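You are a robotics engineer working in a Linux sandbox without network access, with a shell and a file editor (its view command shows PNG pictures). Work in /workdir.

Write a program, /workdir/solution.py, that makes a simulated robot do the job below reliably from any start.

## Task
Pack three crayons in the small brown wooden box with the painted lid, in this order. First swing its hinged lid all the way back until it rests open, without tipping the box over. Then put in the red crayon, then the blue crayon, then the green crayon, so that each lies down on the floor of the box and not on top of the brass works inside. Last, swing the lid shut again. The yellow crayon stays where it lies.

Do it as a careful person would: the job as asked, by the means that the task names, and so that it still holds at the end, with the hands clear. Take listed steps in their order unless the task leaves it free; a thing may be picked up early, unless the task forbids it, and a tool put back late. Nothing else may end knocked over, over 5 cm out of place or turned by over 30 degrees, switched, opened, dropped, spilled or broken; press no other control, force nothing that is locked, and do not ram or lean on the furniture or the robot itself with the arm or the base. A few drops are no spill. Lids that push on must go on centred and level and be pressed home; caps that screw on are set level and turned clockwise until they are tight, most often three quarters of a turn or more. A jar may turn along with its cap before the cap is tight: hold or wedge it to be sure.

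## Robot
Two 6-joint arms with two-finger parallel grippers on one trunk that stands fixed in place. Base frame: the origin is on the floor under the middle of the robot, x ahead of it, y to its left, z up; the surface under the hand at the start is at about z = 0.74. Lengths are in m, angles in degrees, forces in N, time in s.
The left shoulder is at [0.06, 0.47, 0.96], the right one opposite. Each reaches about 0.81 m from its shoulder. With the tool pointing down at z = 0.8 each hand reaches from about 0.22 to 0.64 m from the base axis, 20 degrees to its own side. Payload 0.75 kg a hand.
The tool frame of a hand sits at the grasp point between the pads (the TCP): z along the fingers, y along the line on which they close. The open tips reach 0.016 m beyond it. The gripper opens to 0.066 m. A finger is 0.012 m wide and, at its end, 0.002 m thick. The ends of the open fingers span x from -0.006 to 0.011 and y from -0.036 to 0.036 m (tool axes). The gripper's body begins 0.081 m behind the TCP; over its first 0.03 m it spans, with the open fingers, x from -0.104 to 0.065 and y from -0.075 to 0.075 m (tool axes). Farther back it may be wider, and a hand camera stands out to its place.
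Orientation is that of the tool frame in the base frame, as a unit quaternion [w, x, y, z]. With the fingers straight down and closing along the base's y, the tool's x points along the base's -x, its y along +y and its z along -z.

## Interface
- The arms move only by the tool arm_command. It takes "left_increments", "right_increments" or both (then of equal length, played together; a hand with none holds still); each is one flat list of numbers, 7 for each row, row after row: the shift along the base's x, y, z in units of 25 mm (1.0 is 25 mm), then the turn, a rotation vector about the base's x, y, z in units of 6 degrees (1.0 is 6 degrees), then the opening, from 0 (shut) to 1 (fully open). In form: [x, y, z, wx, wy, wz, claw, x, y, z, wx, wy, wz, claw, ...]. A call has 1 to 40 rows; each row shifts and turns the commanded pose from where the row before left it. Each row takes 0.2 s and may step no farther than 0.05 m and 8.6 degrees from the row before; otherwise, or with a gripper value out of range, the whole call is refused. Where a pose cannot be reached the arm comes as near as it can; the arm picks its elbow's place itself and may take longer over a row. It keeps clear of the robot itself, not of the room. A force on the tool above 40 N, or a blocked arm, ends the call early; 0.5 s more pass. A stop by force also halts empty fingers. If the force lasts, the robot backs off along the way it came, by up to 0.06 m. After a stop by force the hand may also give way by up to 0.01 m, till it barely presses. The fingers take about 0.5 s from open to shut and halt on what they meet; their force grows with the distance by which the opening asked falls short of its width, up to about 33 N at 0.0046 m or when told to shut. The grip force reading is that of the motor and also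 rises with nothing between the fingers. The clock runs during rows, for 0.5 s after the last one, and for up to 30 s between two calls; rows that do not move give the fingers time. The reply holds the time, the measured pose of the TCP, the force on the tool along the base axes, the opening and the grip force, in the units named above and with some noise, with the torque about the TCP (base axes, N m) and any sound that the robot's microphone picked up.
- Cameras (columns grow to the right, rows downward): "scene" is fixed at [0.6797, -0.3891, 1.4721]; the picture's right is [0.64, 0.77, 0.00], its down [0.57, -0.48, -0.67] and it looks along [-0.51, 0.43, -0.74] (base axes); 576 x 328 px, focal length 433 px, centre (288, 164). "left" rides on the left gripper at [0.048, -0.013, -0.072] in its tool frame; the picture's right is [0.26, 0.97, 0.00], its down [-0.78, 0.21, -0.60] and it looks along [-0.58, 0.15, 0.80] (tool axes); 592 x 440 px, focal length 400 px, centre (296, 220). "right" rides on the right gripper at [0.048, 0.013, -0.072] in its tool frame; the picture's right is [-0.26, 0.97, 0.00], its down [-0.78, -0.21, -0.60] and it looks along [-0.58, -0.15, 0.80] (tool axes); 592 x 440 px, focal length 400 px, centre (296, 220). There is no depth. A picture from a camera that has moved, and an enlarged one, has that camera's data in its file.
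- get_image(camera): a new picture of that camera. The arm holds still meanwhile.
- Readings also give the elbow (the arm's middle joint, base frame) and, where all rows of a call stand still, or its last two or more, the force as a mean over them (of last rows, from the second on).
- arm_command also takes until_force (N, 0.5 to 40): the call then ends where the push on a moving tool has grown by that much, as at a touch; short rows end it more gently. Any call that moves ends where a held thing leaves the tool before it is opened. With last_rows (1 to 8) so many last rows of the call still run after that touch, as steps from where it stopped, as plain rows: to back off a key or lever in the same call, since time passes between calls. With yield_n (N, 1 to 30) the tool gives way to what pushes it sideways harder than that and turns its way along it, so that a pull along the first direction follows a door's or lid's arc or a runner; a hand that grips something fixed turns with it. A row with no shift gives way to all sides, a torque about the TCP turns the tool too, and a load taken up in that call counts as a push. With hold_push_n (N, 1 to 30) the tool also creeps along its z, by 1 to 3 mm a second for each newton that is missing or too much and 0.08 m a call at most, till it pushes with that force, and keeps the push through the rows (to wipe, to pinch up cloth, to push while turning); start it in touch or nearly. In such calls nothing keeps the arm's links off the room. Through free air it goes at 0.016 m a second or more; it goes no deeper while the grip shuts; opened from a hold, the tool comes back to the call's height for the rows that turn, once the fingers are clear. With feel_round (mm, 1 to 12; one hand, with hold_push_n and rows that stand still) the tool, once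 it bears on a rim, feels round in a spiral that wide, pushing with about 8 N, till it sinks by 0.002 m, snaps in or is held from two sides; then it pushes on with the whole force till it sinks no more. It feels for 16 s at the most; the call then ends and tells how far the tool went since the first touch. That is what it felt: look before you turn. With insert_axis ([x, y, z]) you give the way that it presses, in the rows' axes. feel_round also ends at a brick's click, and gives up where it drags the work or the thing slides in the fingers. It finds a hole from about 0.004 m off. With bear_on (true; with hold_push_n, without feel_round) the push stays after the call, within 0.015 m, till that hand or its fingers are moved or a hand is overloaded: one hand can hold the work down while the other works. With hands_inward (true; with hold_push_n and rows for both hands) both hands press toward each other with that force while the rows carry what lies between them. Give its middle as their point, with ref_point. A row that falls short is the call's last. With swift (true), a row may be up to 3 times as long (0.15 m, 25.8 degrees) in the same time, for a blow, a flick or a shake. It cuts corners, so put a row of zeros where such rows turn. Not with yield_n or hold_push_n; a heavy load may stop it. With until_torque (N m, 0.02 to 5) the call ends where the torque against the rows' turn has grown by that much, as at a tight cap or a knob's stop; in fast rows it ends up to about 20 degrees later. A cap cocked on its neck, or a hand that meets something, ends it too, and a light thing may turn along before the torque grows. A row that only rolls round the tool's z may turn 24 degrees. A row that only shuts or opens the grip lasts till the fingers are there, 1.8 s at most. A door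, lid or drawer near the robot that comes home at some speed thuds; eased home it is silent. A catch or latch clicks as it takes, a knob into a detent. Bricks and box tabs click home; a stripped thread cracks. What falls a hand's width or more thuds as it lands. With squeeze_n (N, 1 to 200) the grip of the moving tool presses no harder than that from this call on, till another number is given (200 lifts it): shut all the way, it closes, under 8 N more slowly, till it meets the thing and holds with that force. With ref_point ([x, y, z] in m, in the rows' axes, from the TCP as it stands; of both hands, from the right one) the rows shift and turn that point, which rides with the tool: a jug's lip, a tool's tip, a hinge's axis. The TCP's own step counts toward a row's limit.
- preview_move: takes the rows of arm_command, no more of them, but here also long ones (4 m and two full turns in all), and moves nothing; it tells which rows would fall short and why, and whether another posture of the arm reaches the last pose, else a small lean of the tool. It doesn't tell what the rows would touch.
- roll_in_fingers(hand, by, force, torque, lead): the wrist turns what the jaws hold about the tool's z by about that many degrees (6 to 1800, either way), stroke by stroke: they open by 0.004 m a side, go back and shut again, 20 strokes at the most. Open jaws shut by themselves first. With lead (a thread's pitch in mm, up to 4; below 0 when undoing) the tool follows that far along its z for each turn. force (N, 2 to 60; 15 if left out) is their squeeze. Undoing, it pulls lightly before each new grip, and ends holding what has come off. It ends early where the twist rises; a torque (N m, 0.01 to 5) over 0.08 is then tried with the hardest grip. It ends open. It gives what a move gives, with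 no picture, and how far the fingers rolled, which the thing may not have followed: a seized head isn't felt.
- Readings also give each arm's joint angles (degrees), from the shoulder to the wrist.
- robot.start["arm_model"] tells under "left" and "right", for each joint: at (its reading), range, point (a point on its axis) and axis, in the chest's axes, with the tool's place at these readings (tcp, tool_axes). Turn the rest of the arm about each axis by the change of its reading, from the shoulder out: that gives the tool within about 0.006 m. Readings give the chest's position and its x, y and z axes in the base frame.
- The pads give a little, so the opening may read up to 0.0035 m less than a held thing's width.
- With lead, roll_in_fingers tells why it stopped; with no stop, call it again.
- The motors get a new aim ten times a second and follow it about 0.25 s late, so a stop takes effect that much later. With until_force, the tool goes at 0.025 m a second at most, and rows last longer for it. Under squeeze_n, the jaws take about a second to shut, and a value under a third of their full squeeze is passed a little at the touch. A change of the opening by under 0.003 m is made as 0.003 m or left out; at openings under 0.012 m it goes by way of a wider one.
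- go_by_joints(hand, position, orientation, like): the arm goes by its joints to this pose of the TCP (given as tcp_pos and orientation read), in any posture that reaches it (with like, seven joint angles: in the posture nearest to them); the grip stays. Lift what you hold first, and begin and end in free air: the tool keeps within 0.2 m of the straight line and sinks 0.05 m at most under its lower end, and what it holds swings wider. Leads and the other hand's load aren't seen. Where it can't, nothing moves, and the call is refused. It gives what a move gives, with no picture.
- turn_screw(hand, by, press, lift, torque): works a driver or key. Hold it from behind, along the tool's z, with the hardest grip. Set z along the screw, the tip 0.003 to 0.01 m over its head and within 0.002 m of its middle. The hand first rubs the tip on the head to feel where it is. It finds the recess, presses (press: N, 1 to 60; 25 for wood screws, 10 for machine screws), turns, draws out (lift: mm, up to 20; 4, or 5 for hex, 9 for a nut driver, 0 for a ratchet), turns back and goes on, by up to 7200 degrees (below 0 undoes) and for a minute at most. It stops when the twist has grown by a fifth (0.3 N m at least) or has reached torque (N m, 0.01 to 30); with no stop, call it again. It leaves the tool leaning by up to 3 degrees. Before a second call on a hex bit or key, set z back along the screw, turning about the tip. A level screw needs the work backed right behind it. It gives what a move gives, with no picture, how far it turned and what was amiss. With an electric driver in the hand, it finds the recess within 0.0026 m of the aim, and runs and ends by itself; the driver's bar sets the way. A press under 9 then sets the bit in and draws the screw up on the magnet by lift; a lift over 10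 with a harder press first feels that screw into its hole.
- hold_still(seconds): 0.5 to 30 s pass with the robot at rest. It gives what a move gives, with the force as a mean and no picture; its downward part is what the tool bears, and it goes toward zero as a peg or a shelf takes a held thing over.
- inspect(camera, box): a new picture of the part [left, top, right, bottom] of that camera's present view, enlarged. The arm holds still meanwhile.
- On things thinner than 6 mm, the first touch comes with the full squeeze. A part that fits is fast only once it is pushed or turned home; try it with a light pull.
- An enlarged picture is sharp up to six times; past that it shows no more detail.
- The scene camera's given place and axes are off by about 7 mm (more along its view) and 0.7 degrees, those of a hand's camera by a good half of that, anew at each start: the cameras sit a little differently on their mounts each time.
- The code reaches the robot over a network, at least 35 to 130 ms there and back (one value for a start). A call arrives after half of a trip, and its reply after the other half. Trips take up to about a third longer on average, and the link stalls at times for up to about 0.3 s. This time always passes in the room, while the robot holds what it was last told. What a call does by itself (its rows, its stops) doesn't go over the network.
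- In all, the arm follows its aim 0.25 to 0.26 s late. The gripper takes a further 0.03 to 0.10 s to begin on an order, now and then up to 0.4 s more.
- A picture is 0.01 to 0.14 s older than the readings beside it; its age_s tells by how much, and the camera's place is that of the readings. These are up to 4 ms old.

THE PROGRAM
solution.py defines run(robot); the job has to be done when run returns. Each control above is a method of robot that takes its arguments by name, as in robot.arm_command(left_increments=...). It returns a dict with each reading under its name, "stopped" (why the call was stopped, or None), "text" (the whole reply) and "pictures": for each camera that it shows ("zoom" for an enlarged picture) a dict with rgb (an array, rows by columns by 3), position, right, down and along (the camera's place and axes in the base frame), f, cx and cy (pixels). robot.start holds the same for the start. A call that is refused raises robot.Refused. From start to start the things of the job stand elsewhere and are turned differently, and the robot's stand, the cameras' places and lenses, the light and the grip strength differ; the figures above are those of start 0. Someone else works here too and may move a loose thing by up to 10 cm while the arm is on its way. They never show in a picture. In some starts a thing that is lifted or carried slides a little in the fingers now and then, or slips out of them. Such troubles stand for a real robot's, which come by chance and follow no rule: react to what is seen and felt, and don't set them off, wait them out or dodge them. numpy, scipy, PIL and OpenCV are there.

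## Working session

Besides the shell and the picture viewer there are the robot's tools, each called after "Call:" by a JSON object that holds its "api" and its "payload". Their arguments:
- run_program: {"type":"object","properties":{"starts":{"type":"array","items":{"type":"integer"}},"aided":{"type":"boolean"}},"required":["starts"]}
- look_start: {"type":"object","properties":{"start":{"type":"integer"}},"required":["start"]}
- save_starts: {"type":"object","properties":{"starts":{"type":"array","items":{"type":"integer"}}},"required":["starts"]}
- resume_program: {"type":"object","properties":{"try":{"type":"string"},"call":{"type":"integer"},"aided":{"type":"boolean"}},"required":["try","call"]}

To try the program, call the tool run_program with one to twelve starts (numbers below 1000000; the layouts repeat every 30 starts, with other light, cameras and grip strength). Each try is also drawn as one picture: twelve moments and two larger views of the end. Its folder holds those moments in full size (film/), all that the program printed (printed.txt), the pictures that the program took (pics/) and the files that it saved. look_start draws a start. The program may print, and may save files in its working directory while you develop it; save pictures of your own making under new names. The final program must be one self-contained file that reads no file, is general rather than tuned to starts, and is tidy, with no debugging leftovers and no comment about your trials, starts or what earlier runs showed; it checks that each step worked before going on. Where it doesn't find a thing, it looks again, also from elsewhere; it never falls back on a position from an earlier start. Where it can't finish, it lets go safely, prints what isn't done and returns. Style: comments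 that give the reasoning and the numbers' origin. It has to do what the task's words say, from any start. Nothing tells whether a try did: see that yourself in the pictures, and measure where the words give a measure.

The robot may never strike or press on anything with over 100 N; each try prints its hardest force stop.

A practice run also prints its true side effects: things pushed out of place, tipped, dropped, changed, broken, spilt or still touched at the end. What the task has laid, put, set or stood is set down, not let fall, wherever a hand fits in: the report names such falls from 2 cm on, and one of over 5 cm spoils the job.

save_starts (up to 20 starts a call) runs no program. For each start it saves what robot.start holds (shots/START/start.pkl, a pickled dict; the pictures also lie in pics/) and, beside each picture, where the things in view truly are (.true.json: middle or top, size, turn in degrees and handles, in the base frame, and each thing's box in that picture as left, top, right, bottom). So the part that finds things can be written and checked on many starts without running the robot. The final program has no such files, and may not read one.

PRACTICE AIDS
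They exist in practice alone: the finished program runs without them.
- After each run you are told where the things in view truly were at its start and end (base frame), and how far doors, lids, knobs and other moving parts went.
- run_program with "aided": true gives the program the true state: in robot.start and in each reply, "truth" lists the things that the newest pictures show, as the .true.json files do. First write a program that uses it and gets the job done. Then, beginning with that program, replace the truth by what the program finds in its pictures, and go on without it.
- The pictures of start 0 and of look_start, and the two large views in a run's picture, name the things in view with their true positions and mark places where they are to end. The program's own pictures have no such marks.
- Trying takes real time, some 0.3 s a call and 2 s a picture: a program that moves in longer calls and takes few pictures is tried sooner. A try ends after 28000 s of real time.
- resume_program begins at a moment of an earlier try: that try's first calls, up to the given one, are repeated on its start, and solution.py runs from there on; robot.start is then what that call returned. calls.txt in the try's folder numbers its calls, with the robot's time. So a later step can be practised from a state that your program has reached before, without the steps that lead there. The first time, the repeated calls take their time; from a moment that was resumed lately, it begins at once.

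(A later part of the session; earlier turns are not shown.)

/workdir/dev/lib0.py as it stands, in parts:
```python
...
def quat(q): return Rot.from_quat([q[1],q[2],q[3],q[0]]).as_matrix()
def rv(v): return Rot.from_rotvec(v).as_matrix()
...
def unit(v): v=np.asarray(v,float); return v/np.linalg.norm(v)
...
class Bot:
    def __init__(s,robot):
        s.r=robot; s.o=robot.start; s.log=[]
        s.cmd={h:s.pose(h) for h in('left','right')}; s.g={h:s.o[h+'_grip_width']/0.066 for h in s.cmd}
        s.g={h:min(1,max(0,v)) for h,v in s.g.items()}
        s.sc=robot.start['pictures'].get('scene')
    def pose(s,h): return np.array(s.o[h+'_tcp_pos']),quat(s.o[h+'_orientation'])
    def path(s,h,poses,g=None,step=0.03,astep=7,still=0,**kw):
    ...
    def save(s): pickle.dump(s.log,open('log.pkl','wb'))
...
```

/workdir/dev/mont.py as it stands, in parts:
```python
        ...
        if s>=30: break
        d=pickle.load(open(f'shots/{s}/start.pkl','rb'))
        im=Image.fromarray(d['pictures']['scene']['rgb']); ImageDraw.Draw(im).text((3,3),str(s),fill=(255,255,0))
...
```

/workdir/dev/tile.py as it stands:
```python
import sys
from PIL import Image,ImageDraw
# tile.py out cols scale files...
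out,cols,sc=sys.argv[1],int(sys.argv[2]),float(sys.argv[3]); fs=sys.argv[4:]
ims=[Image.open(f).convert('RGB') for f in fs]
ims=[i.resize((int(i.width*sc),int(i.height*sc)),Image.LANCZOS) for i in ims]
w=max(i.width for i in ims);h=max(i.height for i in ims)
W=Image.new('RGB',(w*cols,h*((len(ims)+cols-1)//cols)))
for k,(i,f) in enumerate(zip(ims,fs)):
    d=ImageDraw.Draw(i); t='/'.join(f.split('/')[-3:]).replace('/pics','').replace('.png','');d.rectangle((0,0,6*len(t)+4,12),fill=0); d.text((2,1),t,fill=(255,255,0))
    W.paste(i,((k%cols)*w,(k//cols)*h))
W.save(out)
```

View /workdir/tmp/a.png

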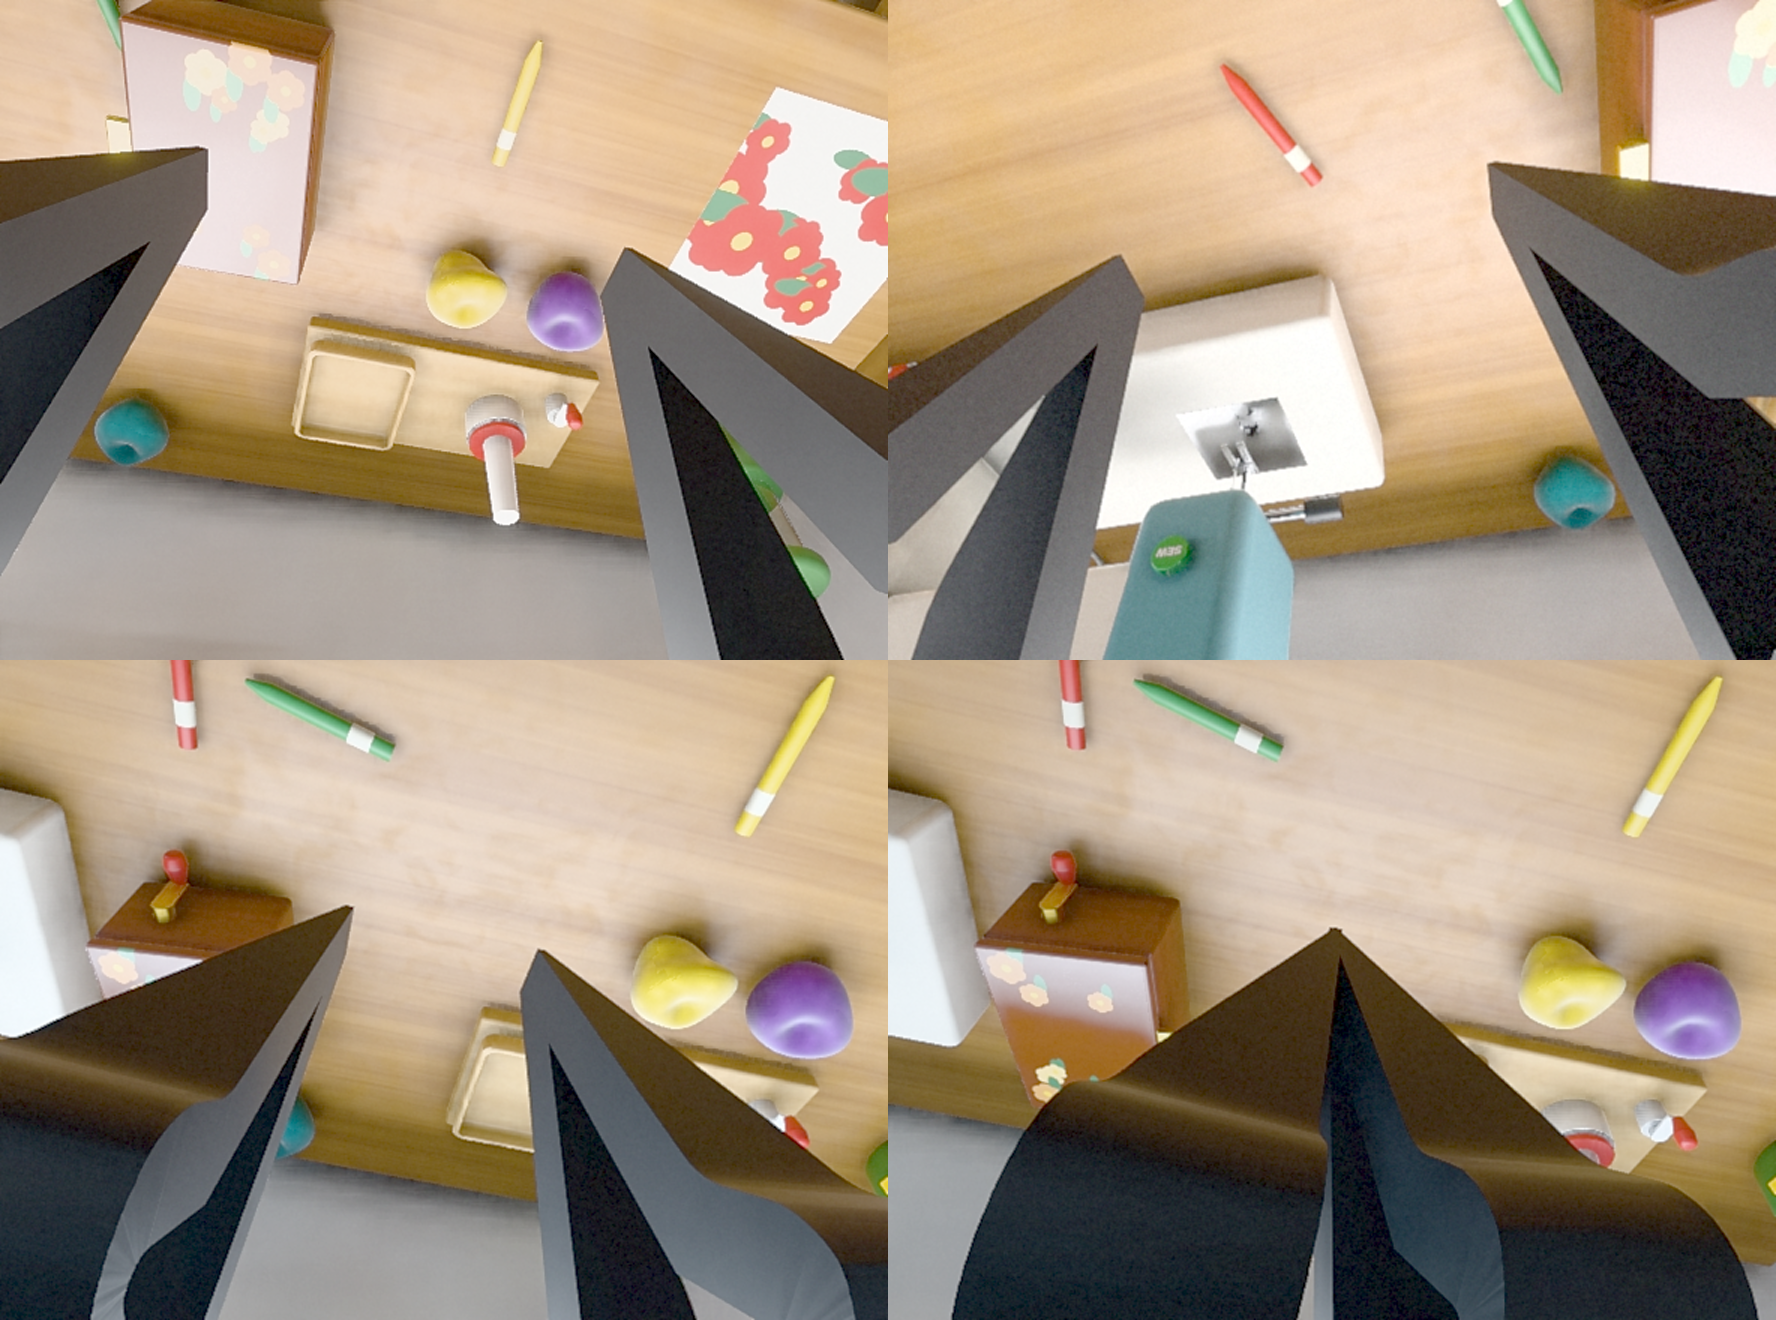

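```bash
cd /workdir; cat > dev/fing0.py <<'E'
import sys; sys.path.insert(0,'dev')
from lib0 import *
import cv2
from PIL import Image
from scipy.optimize import least_squares
from scipy.ndimage import map_coordinates
def mount(h):
    s=1 if h=='left' else -1
    r=unit([0.2562*s,0.9666,0]); a=np.array([-0.5768,0.1529*s,0.8025]); a=unit(a-r*(a@r)); d=np.cross(a,r)
    return np.array([0.0482,-0.0128*s,-0.0722]),np.stack([r,d,a],1)
def pr(h,e,X):
    p,R=mount(h); Y=(X-p-e[:3])@(rv(e[3:])@R); return Y[...,:2]/Y[...,2:]*400.4+[295.5,219.5]
def segs(m,w):
    xa,xb,z0,t,dx,dy,ex,ey,dw=m; S=[]
    for s in(-1,1):
        a=np.array([xa,s*(w/2+dw),z0]); b=np.array([xb,s*(w/2+dw),z0]); o=a+[0,s*t,0]
        L=[(o+0.035*np.array([dx,s*dy,-1]),o+0.002*np.array([dx,s*dy,-1])),(a*.85+b*.15,b*.85+a*.15),(b+0.002*np.array([-ex,s*ey,-1]),b+0.04*np.array([-ex,s*ey,-1]))]
        S+=[l if s<0 else l[::-1] for l in L]
    return np.array(S)
data=[]
for s in range(30):
    d=pickle.load(open(f'shots/{s}/start.pkl','rb'))
    for h in('left','right'): data.append([(s,h),h,d['pictures'][h]['rgb'],0.066])
data.append([(15,'left'),'left',np.array(Image.open('runs/004_start15/pics/005_left.png').convert('RGB')),0.033])
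data.append([(8,'left'),'left',np.array(Image.open('runs/004_start8/pics/005_left.png').convert('RGB')),0.033])
data.append([(11,'left'),'left',np.array(Image.open('runs/009_start11/pics/043_left.png').convert('RGB')),0.0476])
m=np.array([0.0085,-0.0035,0.016,0.002,0.35,0.4,0.4,0.03,0.0]); m0=m.copy()
keys=sorted(set(d[0] for d in data)); E={k:np.zeros(6) for k in keys}
T=np.linspace(0,1,14)[None,:,None]
def samples(h,e,w):
    uv=pr(h,e,segs(m,w)); t=uv[:,1]-uv[:,0]; t/=np.linalg.norm(t,axis=1,keepdims=True); n=np.stack([t[:,1],-t[:,0]],1)
    return uv[:,:1]*(1-T)+uv[:,1:]*T,n
def lineres(h,e,m,w,P,W):
    uv=pr(h,e,segs(m,w)); t=uv[:,1]-uv[:,0]; t/=np.linalg.norm(t,axis=1,keepdims=True); n=np.stack([t[:,1],-t[:,0]],1)
    return (((P-uv[:,:1])*n[:,None]).sum(-1)*W).ravel()
def measure(d,rng):
    k,h,rgb,w=d[:4]; g=cv2.GaussianBlur(rgb[...,0].astype(np.float32),(0,0),1.0)
    P,n=samples(h,E[k],w); o=np.arange(-rng,rng+.1,.25)
    Q=P[:,:,None]+n[:,None,None]*o[:,None]; v=map_coordinates(g,[Q[...,1],Q[...,0]],order=1,mode='nearest')
    gr=(v[...,8:]-v[...,:-8])/((v[...,:-8]+30) if rng>6 else 100); j=gr.argmax(-1)
    W=(gr.max(-1)>0.25)&(P[...,0]>3)&(P[...,0]<588)
    return P+n[:,None]*o[j+4][...,None],W*1.0
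pri=np.array([.003]*3+[.005]*3)
for rng in (35,20,10,4,3):
    M=[measure(d,rng) for d in data]
    def res(x):
        r=[(x[:9]-m0)/[.003,.003,.003,.002,.2,.2,.2,.1,.002]]+[x[9+6*i:15+6*i]/pri for i in range(len(keys))]
        for d,(P,W) in zip(data,M):
            i=keys.index(d[0]); r.append(lineres(d[1],x[9+6*i:15+6*i],x[:9],d[3],P,W)/(0.5 if rng<6 else 3))
        return np.concatenate(r)
    x0=np.r_[m,np.concatenate([E[k] for k in keys])]; n=len(res(x0)); S=np.zeros((n,len(x0)),bool); S[:,:9]=1; S[:len(x0)]|=np.eye(len(x0),dtype=bool)
    for j,d in enumerate(data): i=keys.index(d[0]); S[len(x0)+84*j:len(x0)+84*j+84,9+6*i:15+6*i]=1
    for it in range(6):
        from scipy.optimize._numdiff import approx_derivative
        r=res(x0); J=approx_derivative(res,x0,sparsity=S).toarray(); w=1/(1+r**2); w[:len(x0)]=1
        x0=x0-np.linalg.solve(J.T@(J*w[:,None]),J.T@(w*r))
    m=x0[:9]; E={k:x0[9+6*i:15+6*i] for i,k in enumerate(keys)}
    print(rng,np.round(m,4),np.median(np.abs(r)))
A=np.array([E[k] for k in keys])*[1000,1000,1000,57.3,57.3,57.3]
print(A[::2].mean(0).round(2),A[1::2].mean(0).round(2),A.std(0).round(2),abs(A).max(0).round(2))
pickle.dump(E,open('tmp/mounts.pkl','wb'))
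ims=[]
for d in data[:3]+data[-3:]:
    im=d[2].copy()
    for a,b in pr(d[1],E[d[0]],segs(m,d[3])): cv2.line(im,tuple((a*16).astype(int)),tuple((b*16).astype(int)),(0,255,255),1,cv2.LINE_AA,4)
    ims.append(im[40:340])
Image.fromarray(np.vstack([np.hstack(ims[:3]),np.hstack(ims[3:])])).save('tmp/a.png')
E
time python3 dev/fing0.py
```

```text
35 [ 8.400e-03 -1.300e-03  1.530e-02  1.700e-03  2.045e-01  4.342e-01
  3.838e-01  1.132e-01 -1.000e-04] 0.09921616022936537
20 [ 8.000e-03 -1.700e-03  1.610e-02  1.700e-03  2.089e-01  4.155e-01
  3.861e-01  1.143e-01  1.000e-04] 0.08479967135842041
10 [ 8.000e-03 -1.700e-03  1.600e-02  1.700e-03  2.060e-01  4.249e-01
  3.623e-01  9.930e-02  1.000e-04] 0.06674419531192899
4 [ 0.008  -0.0018  0.016   0.002   0.2043  0.4293  0.3531  0.0955  0.    ] 0.21721509414426898
3 [ 0.008  -0.0018  0.016   0.002   0.2037  0.4315  0.3535  0.0957  0.    ] 0.14393326694052533
[ 0.61 -0.1   0.44 -0.08  0.03  0.06] [-0.65  0.1  -0.44 -0.03 -0.04 -0.01] [3.12 2.56 3.83 0.2  0.18 0.31] [11.77  9.12  9.88  0.48  0.45  1.07]
real	0m9.251s
user	0m12.675s
sys	0m0.181s
```

View /workdir/tmp/a.png

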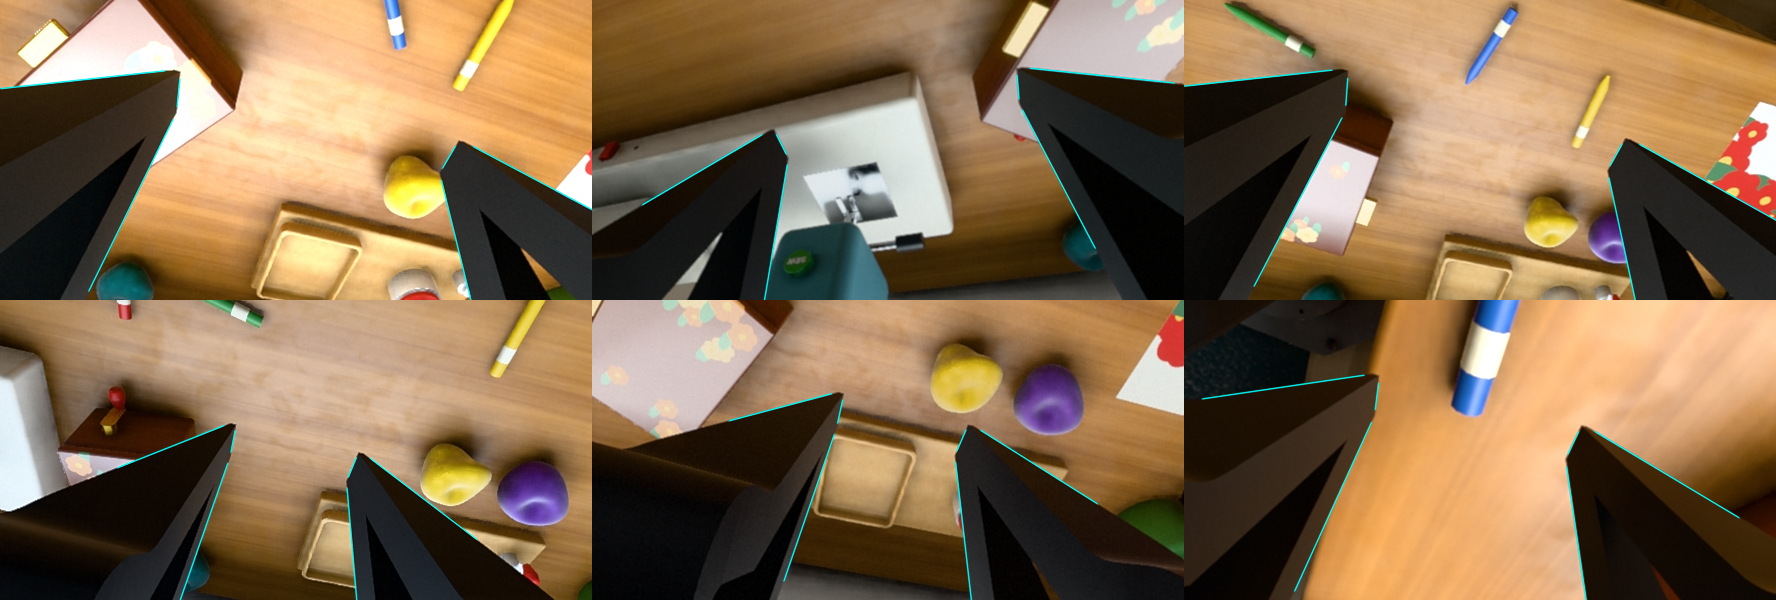

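```bash
cd /workdir
python3 - <<'E'
import pickle,numpy as np,sys
sys.path.insert(0,'dev')
from lib0 import *
A=[]
for s in range(30):
    d=pickle.load(open(f'shots/{s}/start.pkl','rb'))
    for h in('left','right'):
        m=d['arm_model'][h]; P=np.array(m['point']); q=m['at']; u=P[3]-P[1]; f=P[5]-P[3]; t=np.array(m['tcp'])-P[5]; R=np.array(m['tool_axes']).T
        A.append([np.linalg.norm(u),np.degrees(np.arctan2(np.hypot(*u[:2]),u[2]))-q[1],np.linalg.norm(f),np.degrees(np.arctan2(np.hypot(*f[:2]),f[2]))-q[1]-q[3],*(R.T@t),*(np.array(m['tcp'])+[0,0,.96]-d[h+'_tcp_pos'])])
        p=d['pictures'][h]; R=quat(d[h+'_orientation']); sg=np.array([1,1 if h=='left' else -1,1])
        A[-1]+=[*(R.T@(p['position']-d[h+'_tcp_pos'])*sg),*(R.T@p['along']*sg)]
A=np.array(A); np.set_printoptions(suppress=True,linewidth=200); print(np.median(A,0).round(5)); print(A.std(0).round(5))
d=pickle.load(open(f'shots/3/start.pkl','rb')); print(d['left_orientation'],d['left_joint angles'],d['right_orientation'])
import json
for c in('left','right'): print([(t['name'],t['centre'],t.get('size'),t.get('yaw')) for t in json.load(open(f'shots/3/pics/000_{c}.true.json'))['things'] if 'size' in t and 'cray' not in t['name']])
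seen={}
for s in (0,7,15,16,21,22,24):
  for c in('left','right','scene'):
    for t in json.load(open(f'shots/{s}/pics/000_{c}.true.json'))['things']:
        if 'music' not in t['name'] and 'cray' not in t['name']: seen[t['name'],round(t['centre'][1],1)]=(t['centre'],t.get('size'),t.get('foot_top_z'))
for k,v in seen.items(): print(k,v)
E
python3 dev/tile.py tmp/a.png 3 1 shots/3/pics/000_{scene,left,right}.png
```

```text
[ 0.30586 11.22623  0.3     -0.00106  0.00008  0.       0.19972  0.       0.       0.       0.04838 -0.01279 -0.07295 -0.57678  0.15307  0.80238]
[0.00003 0.00558 0.00004 0.00867 0.00004 0.00004 0.00005 0.00011 0.00011 0.0001  0.00052 0.00058 0.00034 0.00105 0.00095 0.00079]
[-0.012, 0.0, 1.0, -0.013] [-49.7, 2.3, 0.0, 89.3, -0.2, 90.5, -49.7] [-0.002, 0.0, 1.0, -0.004]
[('music box', [0.644, 0.168, 0.775], [0.16, 0.11, 0.07], -5.0), ('wind-up lantern', [0.269, 0.622, 0.855], [0.11, 0.11, 0.23], -45.0)]
[('music box', [0.644, 0.168, 0.775], [0.16, 0.11, 0.07], -5.0), ('wind-up lantern', [0.269, 0.622, 0.855], [0.11, 0.11, 0.23], -45.0)]
('sewing run button', -0.2) ([0.505, -0.21, 0.93], None, None)
('presser foot', -0.2) ([0.571, -0.164, 0.858], None, None)
('wool ball', 0.3) ([0.483, 0.324, 0.764], [0.07, 0.07, 0.055], [0.728, 0.8])
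('sewing machine', -0.3) ([0.552, -0.315, 0.876], [0.41, 0.185, 0.272], [0.74, 1.012])
('wool ball', 0.4) ([0.482, 0.418, 0.767], [0.07, 0.07, 0.055], [0.734, 0.799])
('bobbin winder', -0.4) ([0.56, -0.44, 1.014], None, None)
('stitch dial', -0.5) ([0.485, -0.465, 0.9], None, None)
('winder cone', 0.4) ([0.63, 0.4, 0.825], None, None)
('wool winder', 0.3) ([0.63, 0.345, 0.765], [0.29, 0.14, 0.05], [0.74, 0.79])
```

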